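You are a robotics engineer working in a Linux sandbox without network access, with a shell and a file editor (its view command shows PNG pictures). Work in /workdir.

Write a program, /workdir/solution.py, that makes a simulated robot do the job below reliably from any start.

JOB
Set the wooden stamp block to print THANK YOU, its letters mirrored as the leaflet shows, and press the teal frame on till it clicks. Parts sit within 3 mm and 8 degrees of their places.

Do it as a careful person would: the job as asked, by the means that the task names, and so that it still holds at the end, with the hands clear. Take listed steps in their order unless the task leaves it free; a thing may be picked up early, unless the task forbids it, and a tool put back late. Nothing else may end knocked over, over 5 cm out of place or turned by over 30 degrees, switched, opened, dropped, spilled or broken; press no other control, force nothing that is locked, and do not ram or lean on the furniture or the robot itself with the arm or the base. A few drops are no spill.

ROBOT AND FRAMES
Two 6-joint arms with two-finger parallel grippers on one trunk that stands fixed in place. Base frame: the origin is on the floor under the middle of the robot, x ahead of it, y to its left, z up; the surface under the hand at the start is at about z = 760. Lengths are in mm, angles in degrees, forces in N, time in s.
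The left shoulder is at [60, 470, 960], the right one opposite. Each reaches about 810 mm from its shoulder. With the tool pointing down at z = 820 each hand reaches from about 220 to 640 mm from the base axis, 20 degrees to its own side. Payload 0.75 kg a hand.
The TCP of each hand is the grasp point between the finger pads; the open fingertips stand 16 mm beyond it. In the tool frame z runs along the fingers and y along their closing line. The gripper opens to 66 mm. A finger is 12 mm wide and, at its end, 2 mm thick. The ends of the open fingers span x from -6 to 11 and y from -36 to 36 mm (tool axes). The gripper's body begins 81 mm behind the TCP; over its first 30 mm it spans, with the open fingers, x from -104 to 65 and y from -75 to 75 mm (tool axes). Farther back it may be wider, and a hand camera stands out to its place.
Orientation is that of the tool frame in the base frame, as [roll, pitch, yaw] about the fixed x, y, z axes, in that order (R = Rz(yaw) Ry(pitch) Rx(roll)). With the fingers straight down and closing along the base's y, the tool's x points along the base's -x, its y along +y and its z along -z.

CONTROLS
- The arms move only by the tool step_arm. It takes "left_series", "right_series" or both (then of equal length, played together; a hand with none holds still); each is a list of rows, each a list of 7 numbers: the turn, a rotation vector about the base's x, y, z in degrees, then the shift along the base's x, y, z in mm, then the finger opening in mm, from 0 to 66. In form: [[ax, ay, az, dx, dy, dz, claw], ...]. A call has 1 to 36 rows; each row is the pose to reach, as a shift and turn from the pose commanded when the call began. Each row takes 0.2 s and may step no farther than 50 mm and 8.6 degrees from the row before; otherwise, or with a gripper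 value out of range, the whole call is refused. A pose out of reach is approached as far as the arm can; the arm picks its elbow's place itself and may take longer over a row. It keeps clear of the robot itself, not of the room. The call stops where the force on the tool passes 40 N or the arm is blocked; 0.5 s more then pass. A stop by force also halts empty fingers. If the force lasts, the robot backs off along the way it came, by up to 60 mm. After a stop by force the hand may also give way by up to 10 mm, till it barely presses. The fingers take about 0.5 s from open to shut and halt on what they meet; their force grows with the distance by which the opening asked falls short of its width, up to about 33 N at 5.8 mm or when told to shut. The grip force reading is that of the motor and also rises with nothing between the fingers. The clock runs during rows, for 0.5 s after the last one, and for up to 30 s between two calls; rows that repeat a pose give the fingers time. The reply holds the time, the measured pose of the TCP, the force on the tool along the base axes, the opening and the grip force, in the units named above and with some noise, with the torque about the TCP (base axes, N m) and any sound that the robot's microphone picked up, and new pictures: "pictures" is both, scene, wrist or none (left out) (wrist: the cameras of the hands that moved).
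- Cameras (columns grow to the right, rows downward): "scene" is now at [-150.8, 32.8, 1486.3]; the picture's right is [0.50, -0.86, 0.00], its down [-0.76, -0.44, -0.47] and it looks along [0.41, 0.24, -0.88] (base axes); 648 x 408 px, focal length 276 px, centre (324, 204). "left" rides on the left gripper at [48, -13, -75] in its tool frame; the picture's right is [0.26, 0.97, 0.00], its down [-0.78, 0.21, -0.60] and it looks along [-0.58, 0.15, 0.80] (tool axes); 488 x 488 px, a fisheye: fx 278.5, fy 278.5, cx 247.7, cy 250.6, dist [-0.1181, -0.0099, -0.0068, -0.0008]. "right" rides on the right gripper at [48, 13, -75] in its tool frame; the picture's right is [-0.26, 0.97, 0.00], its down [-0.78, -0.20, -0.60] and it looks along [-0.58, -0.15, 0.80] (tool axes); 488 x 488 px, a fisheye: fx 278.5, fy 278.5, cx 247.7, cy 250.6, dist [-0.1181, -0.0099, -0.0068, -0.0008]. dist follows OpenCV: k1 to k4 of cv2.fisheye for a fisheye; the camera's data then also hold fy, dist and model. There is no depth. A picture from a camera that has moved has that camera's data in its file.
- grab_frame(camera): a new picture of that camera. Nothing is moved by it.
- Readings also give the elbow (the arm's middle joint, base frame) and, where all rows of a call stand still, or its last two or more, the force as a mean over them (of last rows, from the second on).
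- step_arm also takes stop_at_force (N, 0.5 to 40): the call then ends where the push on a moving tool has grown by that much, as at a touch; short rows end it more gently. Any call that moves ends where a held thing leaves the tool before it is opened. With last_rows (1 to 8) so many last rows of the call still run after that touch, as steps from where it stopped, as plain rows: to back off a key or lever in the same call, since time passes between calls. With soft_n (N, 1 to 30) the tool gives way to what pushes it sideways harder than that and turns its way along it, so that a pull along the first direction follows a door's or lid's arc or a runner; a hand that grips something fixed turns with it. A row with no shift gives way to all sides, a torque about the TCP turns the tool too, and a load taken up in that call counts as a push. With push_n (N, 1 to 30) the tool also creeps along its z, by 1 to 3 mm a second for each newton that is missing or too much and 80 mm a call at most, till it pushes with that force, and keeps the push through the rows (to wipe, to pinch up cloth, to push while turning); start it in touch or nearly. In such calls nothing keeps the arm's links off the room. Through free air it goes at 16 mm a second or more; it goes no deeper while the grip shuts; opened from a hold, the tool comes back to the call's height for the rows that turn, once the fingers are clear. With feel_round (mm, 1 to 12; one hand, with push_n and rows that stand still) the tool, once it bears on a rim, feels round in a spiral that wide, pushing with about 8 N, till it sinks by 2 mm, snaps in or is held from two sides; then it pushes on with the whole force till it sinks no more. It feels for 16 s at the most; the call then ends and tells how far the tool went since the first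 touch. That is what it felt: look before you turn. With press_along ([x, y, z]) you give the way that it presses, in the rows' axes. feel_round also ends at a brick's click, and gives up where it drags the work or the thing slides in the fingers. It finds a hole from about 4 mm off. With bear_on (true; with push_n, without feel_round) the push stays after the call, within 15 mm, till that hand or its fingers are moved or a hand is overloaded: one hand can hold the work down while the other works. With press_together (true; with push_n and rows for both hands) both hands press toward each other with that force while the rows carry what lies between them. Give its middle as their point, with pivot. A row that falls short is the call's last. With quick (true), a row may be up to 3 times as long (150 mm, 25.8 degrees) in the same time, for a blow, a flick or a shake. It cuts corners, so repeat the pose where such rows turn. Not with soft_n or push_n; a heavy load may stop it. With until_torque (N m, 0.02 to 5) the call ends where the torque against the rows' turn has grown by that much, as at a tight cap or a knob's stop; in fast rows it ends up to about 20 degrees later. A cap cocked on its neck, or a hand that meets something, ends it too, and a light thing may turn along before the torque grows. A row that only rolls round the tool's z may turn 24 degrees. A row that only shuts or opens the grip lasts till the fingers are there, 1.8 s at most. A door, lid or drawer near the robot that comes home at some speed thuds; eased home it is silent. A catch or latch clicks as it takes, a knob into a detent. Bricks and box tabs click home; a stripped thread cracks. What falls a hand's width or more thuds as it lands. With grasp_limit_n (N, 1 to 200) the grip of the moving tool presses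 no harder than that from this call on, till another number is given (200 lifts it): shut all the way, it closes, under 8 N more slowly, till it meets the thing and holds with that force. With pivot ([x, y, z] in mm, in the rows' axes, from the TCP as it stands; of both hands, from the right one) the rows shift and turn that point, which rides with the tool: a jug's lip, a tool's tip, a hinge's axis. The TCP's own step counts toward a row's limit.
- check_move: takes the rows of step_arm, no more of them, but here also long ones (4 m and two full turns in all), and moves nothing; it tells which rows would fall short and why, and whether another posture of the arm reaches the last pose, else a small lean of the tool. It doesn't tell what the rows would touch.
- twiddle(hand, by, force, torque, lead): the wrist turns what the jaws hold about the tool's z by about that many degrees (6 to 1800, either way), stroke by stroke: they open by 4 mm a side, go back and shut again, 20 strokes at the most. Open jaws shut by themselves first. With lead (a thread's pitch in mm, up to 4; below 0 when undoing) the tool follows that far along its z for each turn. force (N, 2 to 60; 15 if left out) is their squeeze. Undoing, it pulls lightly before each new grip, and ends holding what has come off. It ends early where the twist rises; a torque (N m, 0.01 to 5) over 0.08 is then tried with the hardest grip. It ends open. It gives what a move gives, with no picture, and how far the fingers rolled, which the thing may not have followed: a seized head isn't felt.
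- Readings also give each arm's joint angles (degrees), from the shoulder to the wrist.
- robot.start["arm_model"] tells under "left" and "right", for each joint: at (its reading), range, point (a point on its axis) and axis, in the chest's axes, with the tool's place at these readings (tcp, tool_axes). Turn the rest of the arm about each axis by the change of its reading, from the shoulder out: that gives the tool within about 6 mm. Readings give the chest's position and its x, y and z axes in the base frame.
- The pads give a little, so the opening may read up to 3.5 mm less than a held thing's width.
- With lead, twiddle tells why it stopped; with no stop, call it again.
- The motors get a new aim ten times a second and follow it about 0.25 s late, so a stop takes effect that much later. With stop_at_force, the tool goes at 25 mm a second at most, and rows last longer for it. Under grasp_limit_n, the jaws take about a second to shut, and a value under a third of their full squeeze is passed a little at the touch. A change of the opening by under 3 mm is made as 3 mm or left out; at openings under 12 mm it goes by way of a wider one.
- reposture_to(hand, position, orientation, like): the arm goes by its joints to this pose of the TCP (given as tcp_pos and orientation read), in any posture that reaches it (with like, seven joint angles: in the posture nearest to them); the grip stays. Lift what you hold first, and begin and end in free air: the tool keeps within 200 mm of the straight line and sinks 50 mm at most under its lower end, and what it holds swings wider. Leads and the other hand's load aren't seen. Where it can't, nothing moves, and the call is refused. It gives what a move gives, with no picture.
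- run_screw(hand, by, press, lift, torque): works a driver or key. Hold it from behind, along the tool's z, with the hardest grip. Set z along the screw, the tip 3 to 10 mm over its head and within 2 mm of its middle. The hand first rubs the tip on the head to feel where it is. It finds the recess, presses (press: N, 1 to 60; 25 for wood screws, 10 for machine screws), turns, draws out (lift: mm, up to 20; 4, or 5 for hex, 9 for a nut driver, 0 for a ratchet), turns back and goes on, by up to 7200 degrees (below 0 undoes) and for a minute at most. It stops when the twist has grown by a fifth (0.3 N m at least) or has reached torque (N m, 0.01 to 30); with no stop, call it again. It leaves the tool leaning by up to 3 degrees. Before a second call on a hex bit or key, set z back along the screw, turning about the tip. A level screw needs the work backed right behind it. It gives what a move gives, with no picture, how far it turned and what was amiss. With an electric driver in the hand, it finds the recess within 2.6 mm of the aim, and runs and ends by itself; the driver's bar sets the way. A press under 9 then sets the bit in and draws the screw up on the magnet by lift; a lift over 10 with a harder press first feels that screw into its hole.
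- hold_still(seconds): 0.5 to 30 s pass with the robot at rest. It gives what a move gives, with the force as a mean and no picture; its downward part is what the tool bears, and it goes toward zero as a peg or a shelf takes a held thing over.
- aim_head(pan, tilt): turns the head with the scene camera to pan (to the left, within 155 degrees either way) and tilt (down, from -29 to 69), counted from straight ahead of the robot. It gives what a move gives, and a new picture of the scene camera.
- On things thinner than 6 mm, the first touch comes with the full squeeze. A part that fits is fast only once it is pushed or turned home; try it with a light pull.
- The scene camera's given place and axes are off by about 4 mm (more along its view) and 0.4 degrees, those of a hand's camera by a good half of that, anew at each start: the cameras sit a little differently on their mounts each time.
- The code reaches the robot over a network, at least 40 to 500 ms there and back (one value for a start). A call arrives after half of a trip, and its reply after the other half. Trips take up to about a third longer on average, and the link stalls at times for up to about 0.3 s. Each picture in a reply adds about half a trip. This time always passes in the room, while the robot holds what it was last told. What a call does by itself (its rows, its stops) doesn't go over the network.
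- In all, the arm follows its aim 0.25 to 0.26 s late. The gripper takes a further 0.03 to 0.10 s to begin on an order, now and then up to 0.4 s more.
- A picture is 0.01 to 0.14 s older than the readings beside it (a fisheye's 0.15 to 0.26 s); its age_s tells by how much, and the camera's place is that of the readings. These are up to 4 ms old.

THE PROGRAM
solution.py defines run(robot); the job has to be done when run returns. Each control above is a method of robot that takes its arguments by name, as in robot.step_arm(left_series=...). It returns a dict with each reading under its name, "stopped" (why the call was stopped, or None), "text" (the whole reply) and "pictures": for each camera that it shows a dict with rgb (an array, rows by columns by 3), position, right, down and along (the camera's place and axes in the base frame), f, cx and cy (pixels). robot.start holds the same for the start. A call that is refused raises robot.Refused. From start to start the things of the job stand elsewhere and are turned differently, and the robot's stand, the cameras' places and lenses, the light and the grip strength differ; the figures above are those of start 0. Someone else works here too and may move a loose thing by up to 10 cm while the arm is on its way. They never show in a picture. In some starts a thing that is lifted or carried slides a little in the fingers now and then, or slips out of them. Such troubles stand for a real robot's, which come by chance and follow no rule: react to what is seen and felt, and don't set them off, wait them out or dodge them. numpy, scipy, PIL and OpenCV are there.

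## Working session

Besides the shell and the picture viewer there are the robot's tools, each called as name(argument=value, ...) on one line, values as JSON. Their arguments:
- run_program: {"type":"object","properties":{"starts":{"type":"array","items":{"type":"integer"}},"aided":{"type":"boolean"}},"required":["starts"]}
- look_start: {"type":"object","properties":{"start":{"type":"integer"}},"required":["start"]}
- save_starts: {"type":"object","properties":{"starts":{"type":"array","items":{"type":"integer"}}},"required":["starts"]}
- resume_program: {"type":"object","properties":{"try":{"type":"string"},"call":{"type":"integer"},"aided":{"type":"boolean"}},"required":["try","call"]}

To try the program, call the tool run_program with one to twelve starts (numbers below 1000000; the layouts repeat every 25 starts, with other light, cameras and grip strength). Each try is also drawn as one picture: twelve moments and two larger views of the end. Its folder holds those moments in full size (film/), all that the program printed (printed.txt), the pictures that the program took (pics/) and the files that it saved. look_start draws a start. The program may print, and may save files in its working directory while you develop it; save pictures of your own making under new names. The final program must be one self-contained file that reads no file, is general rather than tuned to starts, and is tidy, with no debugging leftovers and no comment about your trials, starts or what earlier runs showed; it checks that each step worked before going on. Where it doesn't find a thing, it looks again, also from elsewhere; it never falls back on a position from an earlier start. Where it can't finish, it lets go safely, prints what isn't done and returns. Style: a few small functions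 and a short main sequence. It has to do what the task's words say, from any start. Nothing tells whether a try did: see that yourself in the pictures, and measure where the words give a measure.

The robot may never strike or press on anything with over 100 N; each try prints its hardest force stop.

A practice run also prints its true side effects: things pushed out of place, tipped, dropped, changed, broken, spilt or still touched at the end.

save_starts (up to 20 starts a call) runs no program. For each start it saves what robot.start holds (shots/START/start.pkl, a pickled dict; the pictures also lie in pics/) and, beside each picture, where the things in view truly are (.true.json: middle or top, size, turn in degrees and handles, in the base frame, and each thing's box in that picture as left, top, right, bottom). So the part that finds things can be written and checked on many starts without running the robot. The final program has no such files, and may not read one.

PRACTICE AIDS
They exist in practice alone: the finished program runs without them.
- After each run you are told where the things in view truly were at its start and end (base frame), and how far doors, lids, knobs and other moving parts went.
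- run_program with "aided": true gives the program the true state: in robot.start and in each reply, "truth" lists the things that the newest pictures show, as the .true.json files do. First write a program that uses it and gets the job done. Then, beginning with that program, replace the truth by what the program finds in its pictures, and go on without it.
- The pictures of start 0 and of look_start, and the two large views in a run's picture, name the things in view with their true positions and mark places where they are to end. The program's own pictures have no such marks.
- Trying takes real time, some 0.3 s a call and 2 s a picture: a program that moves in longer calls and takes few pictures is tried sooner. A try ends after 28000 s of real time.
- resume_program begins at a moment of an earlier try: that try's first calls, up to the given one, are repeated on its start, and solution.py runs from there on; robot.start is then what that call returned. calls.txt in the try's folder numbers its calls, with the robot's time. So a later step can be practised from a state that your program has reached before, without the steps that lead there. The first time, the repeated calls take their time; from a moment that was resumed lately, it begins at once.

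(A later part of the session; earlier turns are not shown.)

```bash
cd /workdir && ls && wc -l src/* dev/* && cat src/g_job.py
```

```text
__pycache__
dev
pics
runs
shots
solution.py
src
start0
   15 src/a_head.py
   50 src/b_geom.py
  104 src/c_model.py
  110 src/d_fit.py
  181 src/e_hand.py
   83 src/f_find.py
  430 src/g_job.py
   29 dev/base.py
   54 dev/base2.py
    2 dev/build.sh
   21 dev/bundle.py
    5 dev/calls.py
   17 dev/e1.py
   21 dev/e2.py
   16 dev/e3.py
   27 dev/e4.py
   33 dev/e5.py
   38 dev/framefit.py
   68 dev/glyphfit.py
   23 dev/kin.py
   35 dev/lib.py
   29 dev/log.py
   14 dev/pics.py
   19 dev/resume.py
   25 dev/show.py
   32 dev/tools.py
   62 dev/v0.py
   19 dev/x1.py
   28 dev/x2.py
   24 dev/x3.py
 1614 total

# ---------------------------------------------------------------- the bench

# The pockets in the leaflet's order, in the block's frame.
POCKETS = {"T": (42, 26), "H": (21, 26), "A": (0, 26), "N": (-21, 26), "K": (-42, 26),
           "Y": (21, -26), "O": (0, -26), "U": (-21, -26)}
SEATS = {name: pose((x, y, -POCKET_DEPTH)) for name, (x, y) in POCKETS.items()}
SYMMETRY = {"H": 180, "N": 180, "O": 90}
SLABS = {"block": (BLOCK, is_wood, (118, 88), BLOCK_HEIGHT), "frame": (FRAME, is_teal, (125, 95), FRAME_HEIGHT)}
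PARKING = {"left": (330, 290, 890), "right": (330, -290, 890)}
ROUGH, NEAR, FINE = (6, 6, 5, 2.5, 2.5, 3), (3, 3, 3, 1.5, 1.5, 1.5), (1.2, 1.2, 1.2, 0.7, 0.7, 0.8)


class Bench:
    """The two hands, where each thing was last seen, and which letters are set."""

    def __init__(self, robot):
        self.left, self.right = Hand(robot, "left"), Hand(robot, "right")
        self.at, self.seated = {}, {}
        scene, middle = View(robot.start["pictures"]["scene"]), np.array([430, 100, TABLE])
        for name, (_, test, size, height) in {**SLABS, "tray": (None, is_green, (220, 130), 6)}.items():
            for place in slabs(scene, middle + height * UP, 400, test, size)[:1]:
                self.at[name] = nearest_turn(place, -45, 180)

    def seat(self, name):
        return self.at["block"] @ SEATS[name]

    def use(self, hand):
        """Get the other hand out of this one's way."""
        park(self.left if hand is self.right else self.right)
        return hand


def raised(T, height):
    return pose(height * UP) @ T


def nearest_turn(T, yaw, period):
    """T turned by a multiple of period, to come nearest to yaw."""
    return T @ flat(0, 0, 0, round(wrap(yaw - yaw_of(T)) / period) * period)


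def grip_on(height, turn=0, lean=0):
    """The tool's pose on a thing, with the fingertips this high over its origin."""
    return flat(0, 0, height, turn) @ pose(turn=(0, lean, 0)) @ DOWN @ pose(-TIP)


LETTER_GRIP, RIB_GRIP = grip_on(13.5), grip_on(2.5)


def easy(hand, T):
    """Whether the hand gets to a pose and 45 mm over it with room to spare."""
    joints = [hand.joints_for(raised(T, height)) for height in (0, 45)]
    return all(q is not None and q[1] < 61 and q[2] > 38 and abs(q[5]) < 160 for q in joints)


def travel(hand, target, near=4):
    """Go to a pose by way of a height that clears all things."""
    if norm(target[:2, 3] - hand.pose[:2, 3]) > 15 and hand.pose[2, 3] < TABLE + 70:
        hand.move(raised(hand.pose, TABLE + 78 - hand.pose[2, 3]))
    hand.settle(target, near)


def park(hand):
    if norm(hand.pose[:3, 3] - PARKING[hand.side]) > 30:
        travel(hand, flat(*PARKING[hand.side], np.clip(yaw_of(hand.pose @ DOWN), -100, 100)) @ DOWN, 20)


# ---------------------------------------------------------------- looking

def lookouts(bench, names, hands):
    """Bring a hand over the last places of these things, then all over the bench."""
    places = [bench.at[name][:2, 3] for name in names if name in bench.at]
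    grid = [np.array([x, y]) for x in (320, 480) for y in range(-260, 461, 120)]
    for place in places + sorted(grid, key=lambda p: norm(p - (places + grid)[0]))[:9]:
        hand = min(hands, key=lambda h: norm(place - h.pivots[1, :2]))
        out = place - hand.pivots[1, :2]
        travel(bench.use(hand), flat(*place - unit(out) * max(0, norm(out) - 500), 905) @ DOWN, 15)
        if not hand.load and hand.claw < 66:
            hand.grip(66)
        yield hand, place


def clear_view(hand, view=None):
    """The hand's picture, but for its fingers and what they hold."""
    view = (view or hand.look()).behind(hand.parts())
    if hand.load == "frame":
        teal = np.float32(is_teal(*cv2.GaussianBlur(view.rgb, (0, 0), 1).transpose(2, 0, 1)))
        view.hidden = np.maximum(view.hidden, cv2.dilate(teal, np.ones((5, 5))))
    elif hand.load:
        view = view.behind([put(hand.pose @ hand.held, box(9, 9, 0, LETTER_HEIGHT))])
    return view


def fit_slab(bench, view, name, guess, spread):
    edges = SLABS[name][0]
    if name == "block" and bench.seated:
        shade = view.behind([put(guess @ seat, box(9, 9, 5, LETTER_HEIGHT)) for seat in bench.seated.values()], 2)
        free = view.sample(shade.hidden - view.hidden, view.pixels(put(guess, edges[:, 0]))[None])[0] < 0.5
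        edges = np.array([*edges[free], *[(put(seat, point), *rest) for letter, seat in bench.seated.items()
                                          for point, *rest in RELIEF[letter][::2]]])
    return fit(view, guess, edges, spread)


def sight_slab(bench, view, name, spread):
    """Find the block or the frame in the left hand's view, near its last place or else by its colour."""
    _, test, size, height = SLABS[name]
    last = bench.at.get(name, flat(*view.camera[:2, 3], TABLE + height, -45))
    place, share = fit_slab(bench, view, name, last, spread)
    if share < 0.62:
        for guess in slabs(view, last[:3, 3], 220, test, size):
            guess = nearest_turn(guess, yaw_of(last) if name == "block" and bench.seated else -45, 180)
            place, share = max((place, share), fit_slab(bench, view, name, guess, ROUGH), key=lambda f: f[1])
    note(name, share=share, T=place)
    if share > 0.52:
        bench.at[name] = bench.left.level(place)
        view.camera = bench.left.pose @ bench.left.mount
    return share > 0.52


def search_slab(bench, name):
    for hand, _ in lookouts(bench, [name], [bench.left]):
        if sight_slab(bench, clear_view(hand), name, ROUGH):
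            return
    raise Trouble(f"the {name} is nowhere to be seen")


def sight_letters(bench, hand, around, half):
    """Note the poses of the loose letters that stand near a place; gives their names."""
    view, found = clear_view(hand), {}
    eye = view.camera[:3, 3]
    for mark in red_marks(view, np.r_[around[:2], TABLE + 26], half):
        higher = mark + (eye - mark) * 19 / (eye - mark)[2]
        if "block" in bench.at and (abs(put(inv(bench.at["block"]), higher)[:2]) < (62, 47)).all():
            mark = higher
        name, (score, guess) = max(read_glyph(view, mark).items(), key=lambda item: item[1][0])
        if score > found.get(name, (0.78,))[0] and name not in bench.seated:
            guesses = [guess @ flat(0, 0, 0, yaw) for yaw in (range(0, 180, 15) if name == "O" else [0])]
            fits = [fit(view, g, LETTERS[name], (2, 2, 4, 2.5, 2.5, 4)) for g in guesses]
            found[name] = score, *max(fits, key=lambda f: f[1])
    for name, (score, letter, share) in found.items():
        note("letter", name=name, score=score, share=share, T=letter)
        if name in SYMMETRY:
            letter = nearest_turn(letter, yaw_of(bench.at.get(name, bench.at.get("tray", letter))), SYMMETRY[name])
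        if share > 0.55 and norm(letter[:3, 3] - eye) < 170 and len(found) == 1:
            letter = hand.level(letter, 0.5)
        bench.at[name] = flat(*put(letter, (0, 0, 16)) - 16 * UP, yaw_of(letter))
    return list(found)


def search_letter(bench, name):
    for hand, place in lookouts(bench, [name, "tray"], [bench.left, bench.right]):
        if name in sight_letters(bench, hand, place, 150):
            return
    raise Trouble(f"the letter {name} is nowhere to be seen")


def sight_load(hand):
    """Measure how the held thing sits in the fingers; gives the view round it."""
    view, edges = hand.look(), FRAME if hand.load == "frame" else HELD_LETTERS[hand.load]
    between = view.behind(hand.parts()[::2], 0)
    place, share = fit(between, hand.pose @ hand.held, edges, (1.5, 1, 1.5, 1.5, 2.5, 1.5))
    if share < 0.55:
        place, share = max((place, share), fit(between, place, edges, (4, 1, 4, 2, 8, 3)), key=lambda f: f[1])
    note("held", name=hand.load, share=share, T=place, held=inv(hand.pose) @ place)
    if share < 0.4:
        raise Trouble(f"{hand.load} has slid in the fingers")
    hand.held = inv(hand.pose) @ place
    return clear_view(hand, view)


def is_seated(bench, view, name):
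    letter, share = fit(view, bench.seat(name), np.array(RELIEF[name]), (0.7, 0.7, 0.5, 1, 1, 2))
    note("seated", name=name, T=inv(bench.seat(name)) @ letter, share=share)
    top = put(inv(bench.at["block"]) @ letter, (0, 0, LETTER_HEIGHT))
    bench.seated[name] = pose((*top[:2], -POCKET_DEPTH))
    return share > 0.5 and norm(top - LETTER_HEIGHT * UP - SEATS[name][:3, 3]) < 2


# ---------------------------------------------------------------- handling

def approach(bench, hand, name, grip, opening):
    """Bring the open fingers round a thing, looking again on the way down."""
    travel(bench.use(hand), raised(bench.at[name] @ grip, 45))
    hand.grip(opening)
    for height, near in ((18, 2.5), (0, 1.5)):
        last = bench.at[name]
        if name in SLABS:
            seen = sight_slab(bench, clear_view(hand), name, ROUGH)
        else:
            seen = name in sight_letters(bench, hand, last[:2, 3], 32)
        if not seen:
            (search_slab if name in SLABS else search_letter)(bench, name)
        if not seen or norm(bench.at[name][:2, 3] - last[:2, 3]) > height + 6:
            raise Trouble(f"{name} was not where it had been")
        hand.settle(raised(bench.at[name] @ grip, height), near, speed=8)


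def pick(bench, hand, name, grip):
    """Lift a standing letter or the frame."""
    approach(bench, hand, name, grip, 15 if name == "frame" else 34)
    hand.grip(0)
    if not (2 < hand.opening < 7 if name == "frame" else 11 < hand.opening < 17):
        raise Trouble(f"{name} is not in the fingers")
    hand.load, hand.held = name, inv(hand.pose) @ bench.at[name]
    hand.move(raised(hand.pose, 42), speed=12)


def release(bench, hand):
    """Open the fingers and go up."""
    opening = 12.5 if hand.load == "frame" else 28
    if hand.load:
        place = hand.pose @ hand.held
        bench.at[hand.load], hand.load = flat(*place[:3, 3], yaw_of(place)), None
    hand.grip(opening)
    hand.settle(raised(hand.pose, 34), 8, speed=8)


def put_down(bench, hand, spot):
    travel(hand, raised(spot @ inv(hand.held), 44), 8)
    hand.settle(raised(spot @ inv(hand.held), 7), 3, speed=12)
    hand.touch_down(24)
    release(bench, hand)


def room(bench, points, but):
    """How far these points are from the things on the bench, but for one."""
    sizes = {"block": (59, 44), "frame": (63, 48), "tray": (110, 65)}
    return min(norm(np.maximum(abs(put(inv(place), points)[..., :2]) - sizes.get(name, 9), 0), axis=-1).min()
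               for name, place in bench.at.items() if name != but and name not in bench.seated)


def free_spot(bench, hand):
    """A clear place on the table from which the left hand can take the held letter."""
    spots = [flat(x, y, TABLE, yaw_of(hand.pose @ hand.held) + turn) for turn in (0, 45, -45, 90, -90, 135, -135, 180)
             for x in (315, 280, 350) for y in (-10, 25, -45, 60, 200)]
    for spot in sorted(spots, key=lambda spot: -min(room(bench, spot[:3, 3], hand.load), 50) // 10):
        if easy(hand, spot @ inv(hand.held)) and easy(bench.left, spot @ LETTER_GRIP):
            return spot
    raise Trouble(f"there is no place for {hand.load}")


def draw_block_near(bench):
    """Slide the block into the left hand's reach, held by the wall of an empty corner pocket."""
    hand, block = bench.use(bench.left), bench.at["block"]
    corners = [(x, y) for x in (-1, 1) for y in (-1, 1) if (42 * x, 26 * y) not in map(POCKETS.get, bench.seated)]
    grips = [pose(wall) @ grip_on(-4, turn + flip, lean) for lean in (0, 8, -8, 16, -16, 24, -24) for flip in (0, 180)
             for x, y in corners for wall, turn in (((42 * x, 39.7 * y, 0), 0), ((55.2 * x, 26 * y, 0), 90))]
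    grip = next((grip for grip in grips if easy(hand, block @ grip)), None)
    pockets, outline = put(block, [seat[:3, 3] for seat in SEATS.values()]), put(block, BLOCK[:, 0])
    shifts = [np.array([x, y, 0]) for x in range(0, -151, -10) for y in range(-20, 111, 10)]
    shifts = [shift for shift in shifts if norm((pockets + shift - hand.pivots[1])[:, :2], axis=1).max() < 566]
    if grip is None or not shifts:
        raise Trouble("the block is out of reach")
    shift = min(shifts, key=lambda shift: norm(shift) - 5 * min(room(bench, outline + shift, "block"), 20))
    approach(bench, hand, "block", grip, 20)
    hand.grip(0)
    hand.move(pose(shift + 2 * UP) @ hand.pose, speed=5, learn=False)
    bench.at["block"] = pose(shift) @ bench.at["block"]
    release(bench, hand)
    search_slab(bench, "block")


def ferry(bench, name):
    """Bring a letter to where the left hand reaches it upright."""
    for lean, hand, turn, side in product(range(0, 31, 6), (bench.right, bench.left), (0, 90, -90, 180), (1, -1)):
        grip = grip_on(10, turn, lean * side)
        if easy(hand, bench.at[name] @ grip):
            pick(bench, hand, name, grip)
            return put_down(bench, hand, free_spot(bench, hand))
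    raise Trouble(f"{name} is out of reach")


def hover(bench, place, near, spread):
    """Hold the load at a place in the block's frame, and measure both anew."""
    hand = bench.left
    for _ in range(3):
        last = bench.at["block"]
        travel(hand, last @ place @ inv(hand.held), near)
        if not sight_slab(bench, sight_load(hand), "block", spread):
            search_slab(bench, "block")
        if norm(bench.at["block"][:3, 3] - last[:3, 3]) < 4 * spread[0]:
            return
        if spread is FINE:
            break
    raise Trouble("the block does not stay in its place")


def insert(bench, name):
    """Lower the held letter into its pocket; where it lands on the rim, feel for the pocket."""
    hand = bench.left

    def over(height):
        return bench.seat(name) @ pose(height * UP) @ inv(hand.held)

    def height():
        note("end", T=inv(bench.seat(name)) @ hand.pose @ hand.held, force=hand.force)
        return (inv(bench.seat(name)) @ hand.pose @ hand.held)[2, 3]

    hover(bench, raised(SEATS[name], 40), 4, ROUGH)
    hand.settle(over(28), 2, speed=8)
    for _ in range(3):
        hover(bench, raised(SEATS[name], 17), 2, FINE)
        hand.move(over(14), speed=4)
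        hand.move(over(1), speed=1.8, learn=False)
        if height() > 3.5:
            hand.push(6, feel_round=3)
        if sight_slab(bench, sight_load(hand), "block", NEAR) and height() < 3.8:
            return release(bench, hand)
    raise Trouble(f"{name} does not go into its pocket")


# ---------------------------------------------------------------- the job

def set_letter(bench, name):
    if not all(easy(bench.left, bench.seat(letter) @ LETTER_GRIP) for letter in POCKETS if letter not in bench.seated):
        draw_block_near(bench)
    if name not in bench.at:
        search_letter(bench, name)
    if not easy(bench.left, bench.at[name] @ LETTER_GRIP):
        ferry(bench, name)
    pick(bench, bench.left, name, LETTER_GRIP)
    insert(bench, name)
    bench.seated[name] = SEATS[name]
    view = clear_view(bench.left)
    if not (sight_slab(bench, view, "block", NEAR) and is_seated(bench, view, name)):
        del bench.seated[name]
        raise Trouble(f"{name} does not sit in its pocket")


def check_letters(bench):
    hand = bench.left
    travel(bench.use(hand), bench.at["block"] @ pose((25, 0, 0)) @ grip_on(60))
    hand.grip(66)
    view = clear_view(hand)
    if not sight_slab(bench, view, "block", ROUGH):
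        search_slab(bench, "block")
        raise Trouble("the block was not where it had been")
    return [name for name in POCKETS if not is_seated(bench, view, name)]


def frame_offset(bench, spread=FINE):
    """The held frame's pose on the block, measured through its windows."""
    hand = bench.left
    last = bench.at["block"]
    block, share = fit_slab(bench, sight_load(hand), "block", last, spread)
    note("block", share=share, T=block)
    note("through", share=share, T=inv(last) @ block)
    if share < 0.4:
        raise Trouble("the block does not show through the frame")
    bench.at["block"] = block
    note("end", T=inv(block) @ hand.pose @ hand.held, force=hand.force)
    return inv(block) @ hand.pose @ hand.held


def lower_frame(bench, ledge):
    """Lower the frame past a ledge; where it is caught, lift it and correct the aim."""
    hand, aim = bench.left, np.eye(4)
    for attempt in range(12):
        block, held = bench.at["block"], hand.held
        hand.peck(*[block @ pose(height * UP) @ aim @ inv(held) for height in (ledge + 7, ledge - 3)])
        miss = inv(block) @ hand.pose @ held
        note("miss", T=miss)
        offset = frame_offset(bench)
        if offset[2, 3] < ledge - 1.2:
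            return
        aim = flat(*-0.6 * miss[:2, 3], 0, -0.6 * yaw_of(miss)) @ aim
    raise Trouble("the frame does not go over the letters")


def fit_frame(bench):
    hand = bench.left
    travel(hand, bench.at["block"] @ grip_on(38), 3)
    sight_slab(bench, clear_view(hand), "block", NEAR)
    if "frame" not in bench.at:
        search_slab(bench, "frame")
    pick(bench, hand, "frame", RIB_GRIP)
    hand.move(raised(hand.pose, 25))
    travel(hand, raised(bench.at["block"], 48) @ inv(hand.held))
    for height, spread in ((34, NEAR), (27, NEAR)):
        hand.settle(raised(bench.at["block"], height) @ inv(hand.held), 1.5, speed=5)
        frame_offset(bench, spread)
    lower_frame(bench, 18.5)
    lower_frame(bench, 8.5)
    hand.sounds = ""
    for force in (10, 17, 24, 30):
        if not latched(hand):
            hand.push(force)
    hand.push(3)
    frame_offset(bench, NEAR)
    release(bench, hand)
    if not latched(hand):
        raise Trouble("the frame has not clicked home")


def latched(hand):
    return max(hand.sounds.rfind("snap"), hand.sounds.rfind("click")) > hand.sounds.rfind("pop")


def let_go(bench):
    """Leave both hands empty and up."""
    for hand in (bench.left, bench.right):
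        if hand.load and hand.opening > (2 if hand.load == "frame" else 9):
            put_down(bench, hand, bench.at["frame"] if hand.load == "frame" else free_spot(bench, hand))
        elif hand.claw == 0:
            release(bench, hand)


def persist(bench, step, *arguments):
    """Do a step, and after a mishap start it again."""
    for attempts_left in reversed(range(6)):
        try:
            let_go(bench)
            return step(bench, *arguments)
        except Trouble as trouble:
            note("trouble", text=str(trouble))
            print(trouble)
            if not attempts_left:
                raise


def run(robot):
    bench = Bench(robot)
    persist(bench, search_slab, "block")
    for name in POCKETS:
        persist(bench, set_letter, name)
    print("loose", persist(bench, check_letters))
    persist(bench, fit_frame)
    park(bench.left)
    print("done")
```

```bash
cd /workdir && cat src/a_head.py src/b_geom.py src/c_model.py src/e_hand.py
```

```text
"""Set THANK YOU, mirrored, in the stamp block and press the keeper frame on.

Lengths are in mm and angles in degrees; poses are 4 x 4 matrices. The hand
cameras measure each part against its place, as the arms' readings are only
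good for short steps.
"""
import copy
import math
from itertools import product

import cv2
import numpy as np
from scipy.ndimage import gaussian_filter1d
from scipy.spatial.transform import Rotation


# ---------------------------------------------------------------- poses

inv = np.linalg.inv
norm = np.linalg.norm
UP = np.array([0.0, 0.0, 1.0])


def pose(shift=(0, 0, 0), turn=(0, 0, 0)):
    """A pose from a shift and a rotation vector."""
    T = np.eye(4)
    T[:3, :3] = Rotation.from_rotvec(np.array(turn, float), degrees=True).as_matrix()
    T[:3, 3] = shift
    return T


def flat(x, y, z, yaw=0.0):
    return pose((x, y, z), (0, 0, yaw))


def pose_of_axes(origin, axes):
    u, _, v = np.linalg.svd(np.column_stack(axes))
    T = pose(origin)
    T[:3, :3] = u @ v
    return T


def turn_of(T):
    return Rotation.from_matrix(T[:3, :3]).as_rotvec(degrees=True)


def yaw_of(T):
    return math.degrees(math.atan2(T[1, 0] - T[0, 1], T[0, 0] + T[1, 1]))


def tilt_of(T):
    return math.degrees(math.acos(np.clip(T[2, 2], -1, 1)))


def wrap(angle, period=360):
    return (angle + period / 2) % period - period / 2


def put(T, points):
    return np.asarray(points, float) @ T[:3, :3].T + T[:3, 3]


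def unit(v):
    return v / (norm(v, axis=-1, keepdims=True) + 1e-9)


# ---------------------------------------------------------------- shapes

TABLE = 760.0
BLOCK_HEIGHT, POCKET_DEPTH, LETTER_HEIGHT, FRAME_HEIGHT = 24.0, 6.0, 24.0, 9.5
# How a colour changes from outside an outline to inside it; ANY is any change.
WOOD, BRIGHT, DARK, RED, TEAL, ANY = ((0.8, 0, -0.8), (0.5, 0.5, 0), (-0.33, -0.33, -0.33),
                                      (0.9, -1.4, 0.5), (-1.5, 1, 0.5), (0, 0, 0))


def rectangle(half_x, half_y, x=0, y=0):
    return np.array([(-1, -1), (1, -1), (1, 1), (-1, 1)]) * (half_x, half_y) + (x, y)


def arc(half_x, half_y, start, end, y=0):
    angle = np.radians(np.linspace(start, end, 1 + abs(end - start) // 20))
    return [(half_x * math.cos(a), y + half_y * math.sin(a)) for a in angle]


def box(half_x, half_y, low, high):
    return np.array([(x, y, z) for x, y in rectangle(half_x, half_y) for z in (low, high)], float)


def edge(start, end, face_a, face_b, tint, gap):
    """Points along an edge, each with its two faces' normals and its tint."""
    start, end = np.array(start, float), np.array(end, float)
    count = max(1, int(norm(end - start) / gap) - 1)
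    return [(start + (end - start) * (k + 1) / (count + 1), face_a, face_b, tint) for k in range(count)]


def rim(polygon, z, tint, gap, facing=UP):
    """The edges between a level face and its walls; a hole runs clockwise."""
    corners = np.array([(x, y, z) for x, y in polygon], float)
    return [point for a, b in zip(corners, np.roll(corners, -1, 0))
            for point in edge(a, b, facing, unit(np.cross(b - a, UP)), tint, gap)]


def uprights(half_x, half_y, low, high, tint, gap):
    return [point for x, y in rectangle(half_x, half_y)
            for point in edge((x, y, low), (x, y, high), (np.sign(x), 0, 0), (0, np.sign(y), 0), tint, gap)]


def mirrored(half):
    return half + [(-x, y) for x, y in half[::-1] if x]


# The raised letters as seen from above, that is mirrored.
GLYPHS = {
    "T": [mirrored([(1.2, -6.9), (1.2, 4.45), (5.7, 4.45), (5.7, 6.8)])],
    "H": [mirrored([(3, -0.9), (3, -6.9), (5.8, -6.9), (5.8, 6.8), (3, 6.8), (3, 1.4)])],
    "A": [mirrored([(2.3, -3.5), (3.6, -6.9), (6.3, -6.9), (1.35, 6.8)]), [(-1.7, -1.15), (0, 4.6), (1.7, -1.15)]],
    "N": [[(-5.8, -6.9), (-2.8, -6.9), (3.35, 3.75), (3.35, -6.9), (5.8, -6.9), (5.8, 6.8), (2.8, 6.8),
           (-3.35, -3.85), (-3.35, 6.8), (-5.8, 6.8)]],
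    "K": [[(6.2, -6.9), (6.2, 6.8), (3.6, 6.8), (3.6, 0.2), (-2.5, 6.8), (-5.85, 6.8), (0.1, 0.9), (-6.3, -6.9),
           (-3.2, -6.9), (1.7, -0.8), (3.6, -2), (3.6, -6.9)]],
    "Y": [mirrored([(1.3, -6.9), (1.3, -1.35), (6.2, 6.8), (3.45, 6.8), (0, 0.8)])],
    "O": [arc(6.6, 6.9, 0, 340), arc(3.7, 4.6, 340, 0)],
    "U": [arc(5.85, 5.4, 180, 360, -1.6) + [(5.85, 6.8), (3.15, 6.8)] + arc(3.15, 3.1, 360, 180, -1.6)
          + [(-3.15, 6.8), (-5.85, 6.8)]],
}
FOOT = rim(rectangle(9, 9), 0, ANY, 1, -UP) + uprights(9, 9, 0, 3.5, ANY, 0.8)
BODY = uprights(7.1, 7.8, 10, 22, ANY, 2) + rim(rectangle(7.1, 7.8), 22, ANY, 2)
RELIEF = {name: [(point, top, unit(wall - 0.2 * UP), tint) for part in parts
                 for point, top, wall, tint in rim(part, LETTER_HEIGHT, RED, 0.8)]
          for name, parts in GLYPHS.items()}
LETTERS = {name: np.array(FOOT + BODY + relief) for name, relief in RELIEF.items()}
HELD_LETTERS = {name: np.array(FOOT + relief) for name, relief in RELIEF.items()}
# The block and the frame have their origins in the middle of their top faces.
BLOCK = np.array(rim(rectangle(59, 44), -1.3, WOOD, 3) + rim(rectangle(59, 44), -BLOCK_HEIGHT, WOOD, 6, -UP)
                 + uprights(59, 44, -BLOCK_HEIGHT, 0, WOOD, 4)
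                 + [point for x in range(-42, 43, 21) for y in (-26, 26)
                    for point in rim(rectangle(9.5, 9.5, x, y)[::-1], -0.3, BRIGHT, 2.4)])
FRAME = np.array(rim(rectangle(62.5, 47.5), -0.6, TEAL, 3) + rim(rectangle(62.5, 47.5), -9, TEAL, 3, -UP)
                 + [point for y in (-26, 26) for z, facing in ((0, UP), (-1, -UP))
                    for point in rim(rectangle(49.9, 8.4, 0, y)[::-1], z, TEAL, 3, facing)])


def finger(side, opening):
    """Corners of a wedge finger in the tool frame: inner and outer, at the tip and 46 mm back."""
    return np.array([(x, side * (opening / 2 + y), z) for x, y, z in (
        (8.8, 0, 16), (-1, 0, 16), (8.8, 1.7, 16), (-1, 1.7, 16),
        (17.7, 2.4, -30), (-13.8, 2.4, -30), (17.7, 22.2, -30), (-13.8, 22.2, -30))])


def finger_edges(opening):
    edges = []
    for side in (-1, 1):
        c = finger(side, opening)
        inner, outer = unit(np.array((0, -side, -0.05))), unit(np.array((0, side, 0.45)))
        front, back = unit(np.array((1, 0, 0.19))), unit(np.array((-1, 0, 0.28)))
        edges += (edge(c[0], c[1], inner, UP, DARK, 1) + edge(c[1], (c[1] + c[5]) / 2, inner, back, DARK, 2)
                  + edge(c[2], (c[2] + c[6]) / 2, front, outer, DARK, 2))
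    return np.array(edges)


def hand_parts(opening):
    """Convex pieces of the gripper that its own camera sees."""
    parts = []
    for side in (-1, 1):
        knuckle = [(x, side * (opening / 2 + y), z) for y in (4.5, 32)
                   for x, z in ((18, -30), (28, -36), (36, -52), (30, -72), (-20, -72), (-14, -30))]
        parts += [finger(side, opening), knuckle]
    return parts


# ---------------------------------------------------------------- the hands

class Trouble(Exception):
    """A step did not work."""


JOINTS = [0, 1, 3, 4, 5, 6]
DOWN = pose(turn=(0, 180, 0))
TIP = np.array([3.8, 0, 16])
SLACK = np.array([0.03, 0.05, 0.08, 0.2, 0.12, 0.2])


class Hand:
    """One arm: its kinematics, its friction, its camera.

    A joint trails its command by a lag that depends on the way it turns. The
    lags are learnt on the way and added to every command.
    """

    def __init__(self, robot, side):
        start, model = robot.start, robot.start["arm_model"][side]
        chest = pose_of_axes(start["chest position"], start["chest axes"])
        self.robot, self.side = robot, side
        self.zero, self.limits = np.array(model["at"])[JOINTS], np.array(model["range"])[JOINTS]
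        self.pivots = put(chest, model["point"])[JOINTS]
        self.axes = unit(np.array(model["axis"])[JOINTS] @ chest[:3, :3].T)
        self.tool = chest @ pose_of_axes(model["tcp"], model["tool_axes"])
        self.skew = np.eye(3)
        self.claw, self.load, self.held, self.sounds = 66.0, None, None, ""
        self.read(start)
        upright = flat(*self.pose[:3, 3], yaw_of(self.pose @ DOWN)) @ DOWN
        self.command = self.solve(upright if tilt_of(self.pose @ DOWN) < 2 else self.pose, self.joints)
        self.lag = np.array([[-1], [1]]) * [0.16, 1.1, 0.25, 0.12, 0.2, 0.12]
        view = View(start["pictures"][side])
        fingers, share = fit(view, self.pose, finger_edges(self.opening), (2.5, 2.5, 2.5, 0.1, 0.1, 0.1))
        self.mount = inv(fingers if share > 0.45 else self.pose) @ view.camera

    def chain(self, joints):
        """The tool's pose and its change per degree of each joint."""
        T, axes, pivots = np.eye(4), [], []
        for axis, pivot, angle in zip(self.axes, self.pivots, joints - self.zero):
            axes.append(T[:3, :3] @ axis)
            pivots.append(put(T, pivot))
            link = pose(turn=axis * angle)
            link[:3, 3] = pivot - link[:3, :3] @ pivot
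            T = T @ link
        T = T @ self.tool
        return T, np.vstack([np.radians(np.cross(axes, T[:3, 3] - pivots)).T, np.transpose(axes)])

    def solve(self, target, joints):
        joints = np.array(joints, float)
        for _ in range(30):
            T, jacobian = self.chain(joints)
            step = np.linalg.lstsq(jacobian, np.r_[target[:3, 3] - T[:3, 3], turn_of(target @ inv(T))], rcond=None)[0]
            joints += step * min(1, 20 / (abs(step).max() + 1e-9))
            if abs(step).max() < 1e-3:
                return joints
        return None

    def joints_for(self, target):
        """The joint angles for a pose, or None where it is out of easy reach."""
        target = target.copy()
        target[:3, :3] = self.skew.T @ target[:3, :3]
        joints = self.solve(target, self.joints)
        if joints is None:
            return None
        joints[5] = wrap(joints[5])
        inside = (joints > self.limits[:, 0] + 4) & (joints < self.limits[:, 1] - 4)
        return joints if inside.all() else None

    def read(self, reply):
        side = self.side
        self.pose = pose(reply[side + "_tcp_pos"])
        self.pose[:3, :3] = Rotation.from_euler("xyz", reply[side + "_orientation"], degrees=True).as_matrix()
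        joints = np.array(reply[side + "_joint angles"])[JOINTS]
        finer = self.solve(self.pose, joints)
        self.joints = joints if finer is None else finer
        self.pose[:3, :3] = self.skew @ self.pose[:3, :3]
        self.opening, self.force = reply[side + "_opening"], reply[side + "_wrist_force"][2]
        self.reply = reply
        self.sounds += str(reply.get("heard") or "")

    def play(self, commands):
        """Send joint commands as rows; a stop leaves the command where the arm is."""
        for first in range(0, len(commands), 36):
            start = self.chain(self.command)[0]
            poses = [self.chain(q)[0] for q in commands[first:first + 36]]
            rows = [[*map(float, turn_of(T @ inv(start))), *map(float, T[:3, 3] - start[:3, 3]), float(self.claw)]
                    for T in poses]
            self.read(self.robot.step_arm(**{self.side + "_series": rows}))
            self.command = commands[first:first + 36][-1].copy()
            if self.reply["stopped"] or "out of reach" in self.reply["text"]:
                self.command = self.joints + self.lag.mean(0)
                raise Trouble(f"the {self.side} arm was stopped: {self.reply['stopped'] or 'out of reach'}")

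    def follow(self, path, learn):
        """Lead the joints along a path, each command ahead by its joint's lag."""
        way, turned, commands = np.zeros(6), self.joints, []
        lag = self.command - self.joints
        for joints in path:
            moved = (abs(joints - turned) > SLACK) | ((joints - turned) * way > 0)
            way, turned = np.where(moved, np.sign(joints - turned), way), np.where(moved, joints, turned)
            lag = np.where(way > 0, self.lag[1], np.where(way < 0, self.lag[0], lag))
            commands.append(joints + lag)
        self.play(commands + commands[-1:])
        if learn:
            side = (way > 0).astype(int)
            change = (self.command - self.joints - self.lag[side, range(6)]) * abs(way)
            self.lag[side, range(6)] += 0.5 * change
            self.lag[1 - side, range(6)] += np.array([0.4, 0.2, 0.5, 0.5, 0.5, 0.5]) * change

    def move(self, *targets, speed=22, learn=True):
        """Go in straight lines through these poses."""
        path, joints, start = [], self.joints, self.pose[:3, 3]
        for target in targets:
            goal = self.joints_for(target)
            if goal is None:
                raise Trouble(f"a place is out of the {self.side} arm's reach")
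            shift, turn = target[:3, 3] - start, goal - joints
            rows = math.ceil(1.3 * max(norm(shift) / speed, abs(turn[[0, 3, 4, 5]]).sum() / 5, 0.1))
            for share in np.arange(1, rows) / rows:
                share -= 0.3 * math.sin(2 * math.pi * share) / (2 * math.pi)
                guess = joints + turn * share
                T = self.chain(guess)[0]
                T[:3, 3] = start + shift * share
                between = self.solve(T, guess)
                path.append(guess if between is None else between)
            path.append(goal)
            joints, start = goal, target[:3, 3]
        self.follow(path, learn)

    def settle(self, target, near, speed=22):
        """Move, and correct till the fingertips read within near of their place."""
        for _ in range(4):
            self.move(target, speed=speed)
            if norm((put(target, TIP) - put(self.pose, TIP)) * (1, 1, 0.6)) < near:
                return

    def peck(self, top, bottom):
        """Come down slowly from top to bottom, each joint from the same side every time."""
        top, bottom = self.joints_for(top), self.joints_for(bottom)
        if top is None or bottom is None:
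            raise Trouble(f"a place is out of the {self.side} arm's reach")
        swing = np.array([0.12, 0, 0, 0.3, 0, 0.4]) + 0.2 * (top - bottom)
        self.follow([top, top + swing, top + swing, top + swing / 2, *np.linspace(top, bottom, 9)], False)

    def touch_down(self, farthest):
        """Lower the tool in short steps till something holds it up."""
        for _ in range(math.ceil(farthest / 4)):
            height = self.pose[2, 3]
            self.move(pose(-4 * UP) @ self.pose, speed=2, learn=False)
            if self.pose[2, 3] > height - 1.5:
                return

    def push(self, force, **how):
        """Press along the tool with a force, from where it stands in touch."""
        ahead = self.command - self.joints
        rows = [[0, 0, 0, 0, 0, 0, self.claw]] * 15
        self.read(self.robot.step_arm(**{self.side + "_series": rows}, push_n=force, **how))
        self.command = self.joints + (self.lag.mean(0) if self.reply["stopped"] else ahead)

    def grip(self, opening):
        self.claw = opening
        self.play([self.command] * 4)

    def look(self):
        view = View(self.robot.grab_frame(camera=self.side)["pictures"][self.side])
        view.camera = self.pose @ self.mount
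        return view

    def parts(self):
        return [put(self.pose, part) for part in hand_parts(self.opening)]

    def level(self, lying, trust=1.0):
        """Correct the read lean of the tool by a thing that lies flat; gives the thing's new pose."""
        centre = self.pose[:3, 3]
        turn = pose(centre, np.degrees(np.cross(lying[:3, 2], UP)) * trust) @ pose(-centre)
        self.skew, self.pose = turn[:3, :3] @ self.skew, turn @ self.pose
        return turn @ lying
```

```bash
cd /workdir && cat src/d_fit.py src/f_find.py; cat dev/build.sh dev/log.py dev/show.py dev/resume.py
```

```text
# ---------------------------------------------------------------- pictures

class View:
    """A picture with its camera, and a mask of what stands in the way."""

    def __init__(self, picture):
        self.lens = picture
        rgb = np.asarray(picture["rgb"], np.float32)
        pale = rgb.min(2) * (rgb.max(2) < 250)
        white = np.median(rgb[pale >= np.percentile(pale, 90)], axis=0) + 1
        self.rgb = rgb * np.clip(white.mean() / white, 0.75, 1.33)
        self.camera = pose_of_axes(picture["position"], [picture[k] for k in ("right", "down", "along")])
        self.hidden = np.zeros(self.rgb.shape[:2], np.float32)

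    def pixels(self, points):
        lens, p = self.lens, put(inv(self.camera), points)
        side = norm(p[..., :2], axis=-1) + 1e-9
        angle = np.minimum(np.arctan2(side, p[..., 2]), 1.35)
        if "dist" in lens:
            radius = angle * (1 + sum(k * angle ** (2 * i + 2) for i, k in enumerate(lens["dist"])))
        else:
            radius = np.tan(angle)
        scale = lens["f"], lens.get("fy", lens["f"])
        return p[..., :2] * (radius / side)[..., None] * scale + (lens["cx"], lens["cy"])

    def sample(self, image, uv, outside=0):
        return cv2.remap(image, uv.astype(np.float32), None, cv2.INTER_LINEAR,
                         borderValue=(outside,) * 3)

    def plan(self, centre, half, step):
        """The level plane through centre as seen from above: colours, what is seen, places."""
        ticks = np.arange(-half, half + step / 2, step)
        places = np.dstack([*np.meshgrid(ticks, ticks), np.zeros((len(ticks),) * 2)]) + centre
        uv = self.pixels(places)
        colours = self.sample(self.rgb, uv)
        return colours, (self.sample(self.hidden, uv, 1) < 0.5) & (colours.max(2) > 8), places

    def behind(self, bodies, margin=3):
        """This view with convex bodies, each given by its corners, standing in the way."""
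        mask, share = np.zeros(self.hidden.shape, np.uint8), np.linspace(0, 1, 7)[:, None, None, None]
        for corners in bodies:
            uv = self.pixels(corners[:, None] * share + corners[None] * (1 - share)).reshape(-1, 2)
            cv2.fillConvexPoly(mask, cv2.convexHull(np.int32(uv.round())), 1)
        view = copy.copy(self)
        view.hidden = np.maximum(self.hidden, cv2.dilate(mask, np.ones((2 * margin + 1,) * 2)))
        return view


def edge_peaks(view, uv, normal, tint, reach):
    """Offsets and strengths of the clearest edges across each outline point."""
    steps = np.arange(-reach - 3, reach + 3.1, 0.5)
    line = uv[:, None] + steps[:, None] * normal[:, None]
    along = (normal[:, ::-1] * (1, -1))[:, None]
    colours = sum(view.sample(view.rgb, line + k * along) for k in (-1.2, 0, 1.2)) / 3
    slope = -2 * gaussian_filter1d(colours, 1.6, axis=1, order=1)
    slope = np.where(tint.any(1)[:, None], np.einsum("nsc,nc->ns", slope, tint), norm(slope, axis=2) / 2)
    contrast = slope / (gaussian_filter1d(colours.max(2), 4, axis=1) + 25)
    a, b, c = slope[:, :-2], slope[:, 1:-1], slope[:, 2:]
    peak = (b > a) & (b >= c) & (abs(steps[1:-1]) <= reach) & (view.sample(view.hidden, line, 1)[:, 1:-1] < 0.5)
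    offset = steps[1:-1] + 0.25 * (a - c) / np.where(peak, a - 2 * b + c, -1)
    contrast = np.where(peak, np.maximum(contrast[:, 1:-1], 0), 0)
    best = np.argsort(-contrast, axis=1)[:, :4]
    contrast = np.take_along_axis(contrast, best, 1)
    return np.take_along_axis(offset, best, 1), contrast ** 2 / (contrast ** 2 + 0.045 ** 2)


def seen_outline(view, T, edges):
    """The model's visible outline: pixels, outward normals, tints, pixels per unit of pose."""
    point, face_a, face_b, tint = edges.transpose(1, 0, 2)
    sight = unit(put(inv(T), view.camera[:3, 3]) - point)
    cos_a, cos_b = (face_a * sight).sum(1), (face_b * sight).sum(1)
    uv = view.pixels(put(T, point))
    keep = (np.minimum(cos_a, cos_b) < 0.04) & (np.maximum(cos_a, cos_b) > 0.15)
    keep &= view.sample(view.hidden, uv[None], 1)[0] < 0.5
    flow = np.stack([view.pixels(put(T, point + step)) - uv for step in np.eye(3) * 0.1], 2) * 10
    normal = unit(np.einsum("nij,nj->ni", flow, np.cross(face_a, face_b)))[:, ::-1] * (1, -1)
    gain = np.einsum("ni,nij->nj", normal, flow)
    sign = np.sign((gain * np.where((cos_a < cos_b)[:, None], face_a, face_b)).sum(1))[:, None]
    gain = np.hstack([gain, np.radians(np.cross(point, gain))]) * sign
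    return uv[keep], (normal * sign)[keep], tint[keep], gain[keep]


def fit(view, T, edges, spread):
    """Lay a model on the picture's edges, near T; spread is T's doubt (3 shifts, 3 turns).

    Gives the pose and the share of the outline that found an edge.
    """
    spread, total, share = np.array(spread, float), np.zeros(6), 0.0
    guesses = np.random.default_rng(0).normal(size=(120, 6)) * spread
    guesses[0] = 0
    for width, count in ((1, 120), (0.4, 40), (0.1, 1)):
        uv, normal, tint, gain = seen_outline(view, T, edges)
        if len(uv) < 12:
            return T, 0.0
        doubt = float(np.median(norm(gain * spread, axis=1))) * width
        offset, strength = edge_peaks(view, uv, normal, tint, int(min(30, 4 + 2.5 * doubt)))
        step = guesses[:count] * width
        for radius in np.geomspace(max(1.2, min(5, 0.7 * doubt)), 0.8, 7):
            miss = offset - (step @ gain.T)[..., None]
            vote = strength * np.exp(-0.5 * (miss / radius) ** 2)
            weight = vote.max(2) / radius ** 2
            miss = (vote * miss).sum(2) / (vote.sum(2) + 1e-9)
            lhs = (weight[:, None] * gain.T) @ gain + np.diag(spread ** -2)
            rhs = (weight * miss) @ gain - (total + step) / spread ** 2
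            step = step + np.linalg.solve(lhs, rhs[..., None])[..., 0]
        best = np.argmax(vote.max(2).sum(1) - 0.5 * (((total + step) / spread) ** 2).sum(1))
        T, total, share = T @ pose(step[best, :3], step[best, 3:]), total + step[best], vote[best].max(1).mean()
    return T, float(share)


# ---------------------------------------------------------------- finding things

def is_wood(r, g, b):
    return (r > 1.55 * b + 6) & (r > 1.15 * g) & (g > 1.12 * b)


def is_teal(r, g, b):
    return (g > 1.3 * r + 5) & (b > 0.9 * g) & (b < 1.3 * g)


def is_green(r, g, b):
    return (g > 1.15 * r + 2) & (b < 1.02 * g) & (g < 130)


def redness(colours):
    return colours @ (1, -1.6, 0.6) / (colours[..., 0] + 30)


def slabs(view, centre, half, test, size):
    """Likely poses of a rectangle of one colour at the height of centre, the best first."""
    colours, seen, places = view.plan(centre, half, 3)
    votes = np.float32(np.where(test(*colours.transpose(2, 0, 1)), 1, -1) * seen)
    reach = int(norm(size) / 6) + 8
    x, y = np.mgrid[-reach:reach + 1, -reach:reach + 1][::-1] * 3.0
    scores, yaws = [], np.arange(0, 180, 5)
    for cos, sin in zip(np.cos(np.radians(yaws)), np.sin(np.radians(yaws))):
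        outside = np.maximum(abs(x * cos + y * sin) - size[0] / 2, abs(y * cos - x * sin) - size[1] / 2)
        inside, ring = outside < 0, (outside > 0) & (outside < 20)
        kernel = np.float32(inside / inside.sum() - 0.5 * ring / ring.sum())
        scores.append(cv2.filter2D(votes, -1, kernel, borderType=cv2.BORDER_CONSTANT))
    score, found = np.max(scores, 0), []
    while score.max() > 0.45 and len(found) < 3:
        at = np.unravel_index(score.argmax(), score.shape)
        found.append(flat(*places[at], yaws[np.argmax(np.array(scores)[:, at[0], at[1]])]))
        score[norm(places - places[at], axis=2) < 50] = 0
    return found


def centred(patches):
    patches = np.reshape(patches, (len(patches), -1))
    return unit(patches - patches.mean(1, keepdims=True))


def glyph_patch(parts, yaw):
    image = np.zeros((115, 115), np.float32)
    polygons = [put(flat(0, 0, 0, yaw), [(x, y, 0) for x, y in part])[:, :2] for part in parts]
    cv2.fillPoly(image, [np.int32((p * 5 + 57).round()) for p in polygons], 1)
    return cv2.GaussianBlur(image, (0, 0), 3)[2::5, 2::5]


GLYPH_YAWS = np.arange(0, 360, 10)
GLYPH_PATCHES = centred([glyph_patch(parts, yaw) for parts in GLYPHS.values() for yaw in GLYPH_YAWS])


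def read_glyph(view, spot):
    """For each letter, how well it matches the red mark at spot, and its pose if it is that letter."""
    grid = np.dstack([*np.meshgrid(*[np.arange(-11, 12.0)] * 2), np.zeros((23, 23))])
    trials = [(spot + (x, y, 0), scale) for x in np.linspace(-2.4, 2.4, 7) for y in np.linspace(-2.4, 2.4, 7)
              for scale in (0.88, 1, 1.13)]
    uv = view.pixels(np.vstack([place + grid * scale for place, scale in trials]))
    patches = np.maximum(redness(view.sample(view.rgb, uv)), 0).reshape(len(trials), -1)
    match = (centred(patches) @ GLYPH_PATCHES.T).reshape(len(trials), len(GLYPHS), -1)
    readings = {}
    for name, scores in zip(GLYPHS, match.transpose(1, 0, 2)):
        trial, yaw = np.unravel_index(scores.argmax(), scores.shape)
        readings[name] = scores.max(), flat(*trials[trial][0] - LETTER_HEIGHT * UP, GLYPH_YAWS[yaw])
    return readings


def red_marks(view, centre, half):
    """Middles of the red marks of about a glyph's size, taken to lie at the height of centre."""
    colours, seen, places = view.plan(centre, half, 1)
    red = cv2.GaussianBlur(np.float32(redness(colours)), (0, 0), 0.8) * seen
    count, labels, stats, _ = cv2.connectedComponentsWithStats(
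        cv2.morphologyEx(np.uint8(red > 0.17), cv2.MORPH_CLOSE, np.ones((3, 3))))
    marks = []
    for label in range(1, count):
        if stats[label, 4] >= 12 and stats[label, 2:4].max() < 28:
            points = np.float32(places[labels == label][:, :2])
            marks.append(np.r_[cv2.minEnclosingCircle(points)[0], centre[2]])
    return marks

#!/bin/bash
cd /workdir; cat src/[a-z]_*.py dev/log.py "$@" > solution.py; python3 -m py_compile solution.py

# ---- development logging
import pickle, time, traceback
LOG = []; CALLS = [0]
def note(kind, **data):
    LOG.append(dict(kind=kind, call=CALLS[0], **{k: (v.copy() if isinstance(v, np.ndarray) else v) for k, v in data.items()}))
class Spy:
    def __init__(s, robot): s._r = robot; s.start = robot.start; s.Refused = robot.Refused
    def __getattr__(s, k):
        def call(**kw):
            CALLS[0] += 1; rep = getattr(s._r, k)(**kw)
            extra = [l for l in rep['text'].split('\n') if not l.startswith(('clock', 'left', 'right', 'chest', 'head'))] if k != 'grab_frame' else []
            note('call', name=k, extra=extra, truth=rep.get('truth'), rep={a: b for a, b in rep.items() if a not in ('pictures', 'text', 'truth')})
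            return rep
        return call
_look = Hand.look
def look(self):
    v = _look(self); note('look', side=self.side, pose=self.pose, mount=self.mount, opening=self.opening, grey=float(v.lens['rgb'][::7, ::7].mean())); return v
Hand.look = look
_follow = Hand.follow
def follow(self, path, learn):
    q0 = self.joints.copy(); _follow(self, path, learn)
    note('follow', side=self.side, q0=q0, goal=path[-1], c=self.command, q=self.joints, n=len(path), lag=self.lag, learn=learn, miss=put(self.chain(self.joints)[0],TIP)-put(self.chain(path[-1])[0],TIP))
Hand.follow = follow
_run = run
def run(robot):
    try: _run(Spy(robot))
    except Exception: print(traceback.format_exc()[-700:])
    finally: pickle.dump(LOG, open('log.pkl', 'wb')); print('cpu', round(time.process_time()))
import sys; sys.path.insert(0,'/workdir/dev')
from lib import *
np.set_printoptions(precision=1, suppress=True, linewidth=200,formatter={'float':lambda x:f'{x:5.1f}'})
def loadlog(run): return pickle.load(open(glob.glob(f'/workdir/runs/{run}')[0]+'/log.pkl','rb'))
def views(run):
    L=loadlog(run); out=[]; files=sorted(f for f in glob.glob(f"/workdir/runs/{run}/pics/*.png") if '/000_' not in f and 'scene' not in f)
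    files.sort(key=lambda f:int(os.path.basename(f).split('_')[0]))
    for e in L:
        if e['kind']=='look':
            e['file']=files[len(out)] if len(out)<len(files) else None; e['fits']=[]; out.append(e)
        elif out and 'T' in e: out[-1]['fits'].append(e)
    return out
def getview(e):
    v=View(loadpic(e['file'])); v.camera=e['pose']@e['mount']; return v
if __name__=='__main__':
    kinds=sys.argv[2].split(','); lo,hi=(int(sys.argv[3]),int(sys.argv[4])) if len(sys.argv)>3 else (0,1e9)
    for e in loadlog(sys.argv[1]):
        if not lo<=e['call']<=hi: continue
        k=e['kind']
        if k=='call':
            if e['extra'] and 'extra' in kinds: print(e['call'],e['extra'])
            continue
        if k not in kinds: continue
        if k=='follow': print(e['call'],e['side'],e['n'],'miss',e['miss'],'dq',e['goal']-e['q0']); continue
        print(e['call'],k,' '.join(f'{a}={six(b) if np.shape(b)==(4,4) and a!="held" else six(DOWN@b) if a=="held" else round(b,2) if isinstance(b,float) else b}' for a,b in e.items() if a not in('kind','call')))
import glob
def resumed(robot):
    for f in sorted(glob.glob('/workdir/runs/*_start*/log.pkl'), reverse=True):
        L = pickle.load(open(f, 'rb'))
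        at = [i for i, e in enumerate(L) if e['kind'] == 'call' and abs(e['rep'].get('clock', -9) - robot.start['clock']) < 0.11 and norm(np.array(e['rep']['left_tcp_pos']) - robot.start['left_tcp_pos']) < 1]
        if at and L[at[0]]['call'] > 100: break
    call = L[at[0]]['call']; L = [e for e in L if e['call'] <= call]; st = int(f.split('_start')[1].split('/')[0])
    now = robot.start; robot.start = pickle.load(open(f'/workdir/shots/{st}/start.pkl', 'rb'))
    bench = Bench(robot)
    for h in (bench.left, bench.right):
        fo = [e for e in L if e['kind'] == 'follow' and e['side'] == h.side][-1]; h.command, h.lag = fo['c'], fo['lag']; h.joints = fo['q']
        i = [i for i, e in enumerate(L) if e['kind'] == 'look' and e['side'] == h.side][-1]
        h.read([e for e in L[:i] if e['kind'] == 'call' and e['name'] == 'step_arm'][-1]['rep']); h.skew = L[i]['pose'][:3, :3] @ h.pose[:3, :3].T; h.read(now)
    bench.at['block'] = [e for e in L if e['kind'] == 'block'][-1]['T']; bench.seated = dict(SEATS)
    return bench
def _run(robot):
    bench = resumed(robot)
    print("loose", persist(bench, check_letters))
    fit_frame(bench)
```

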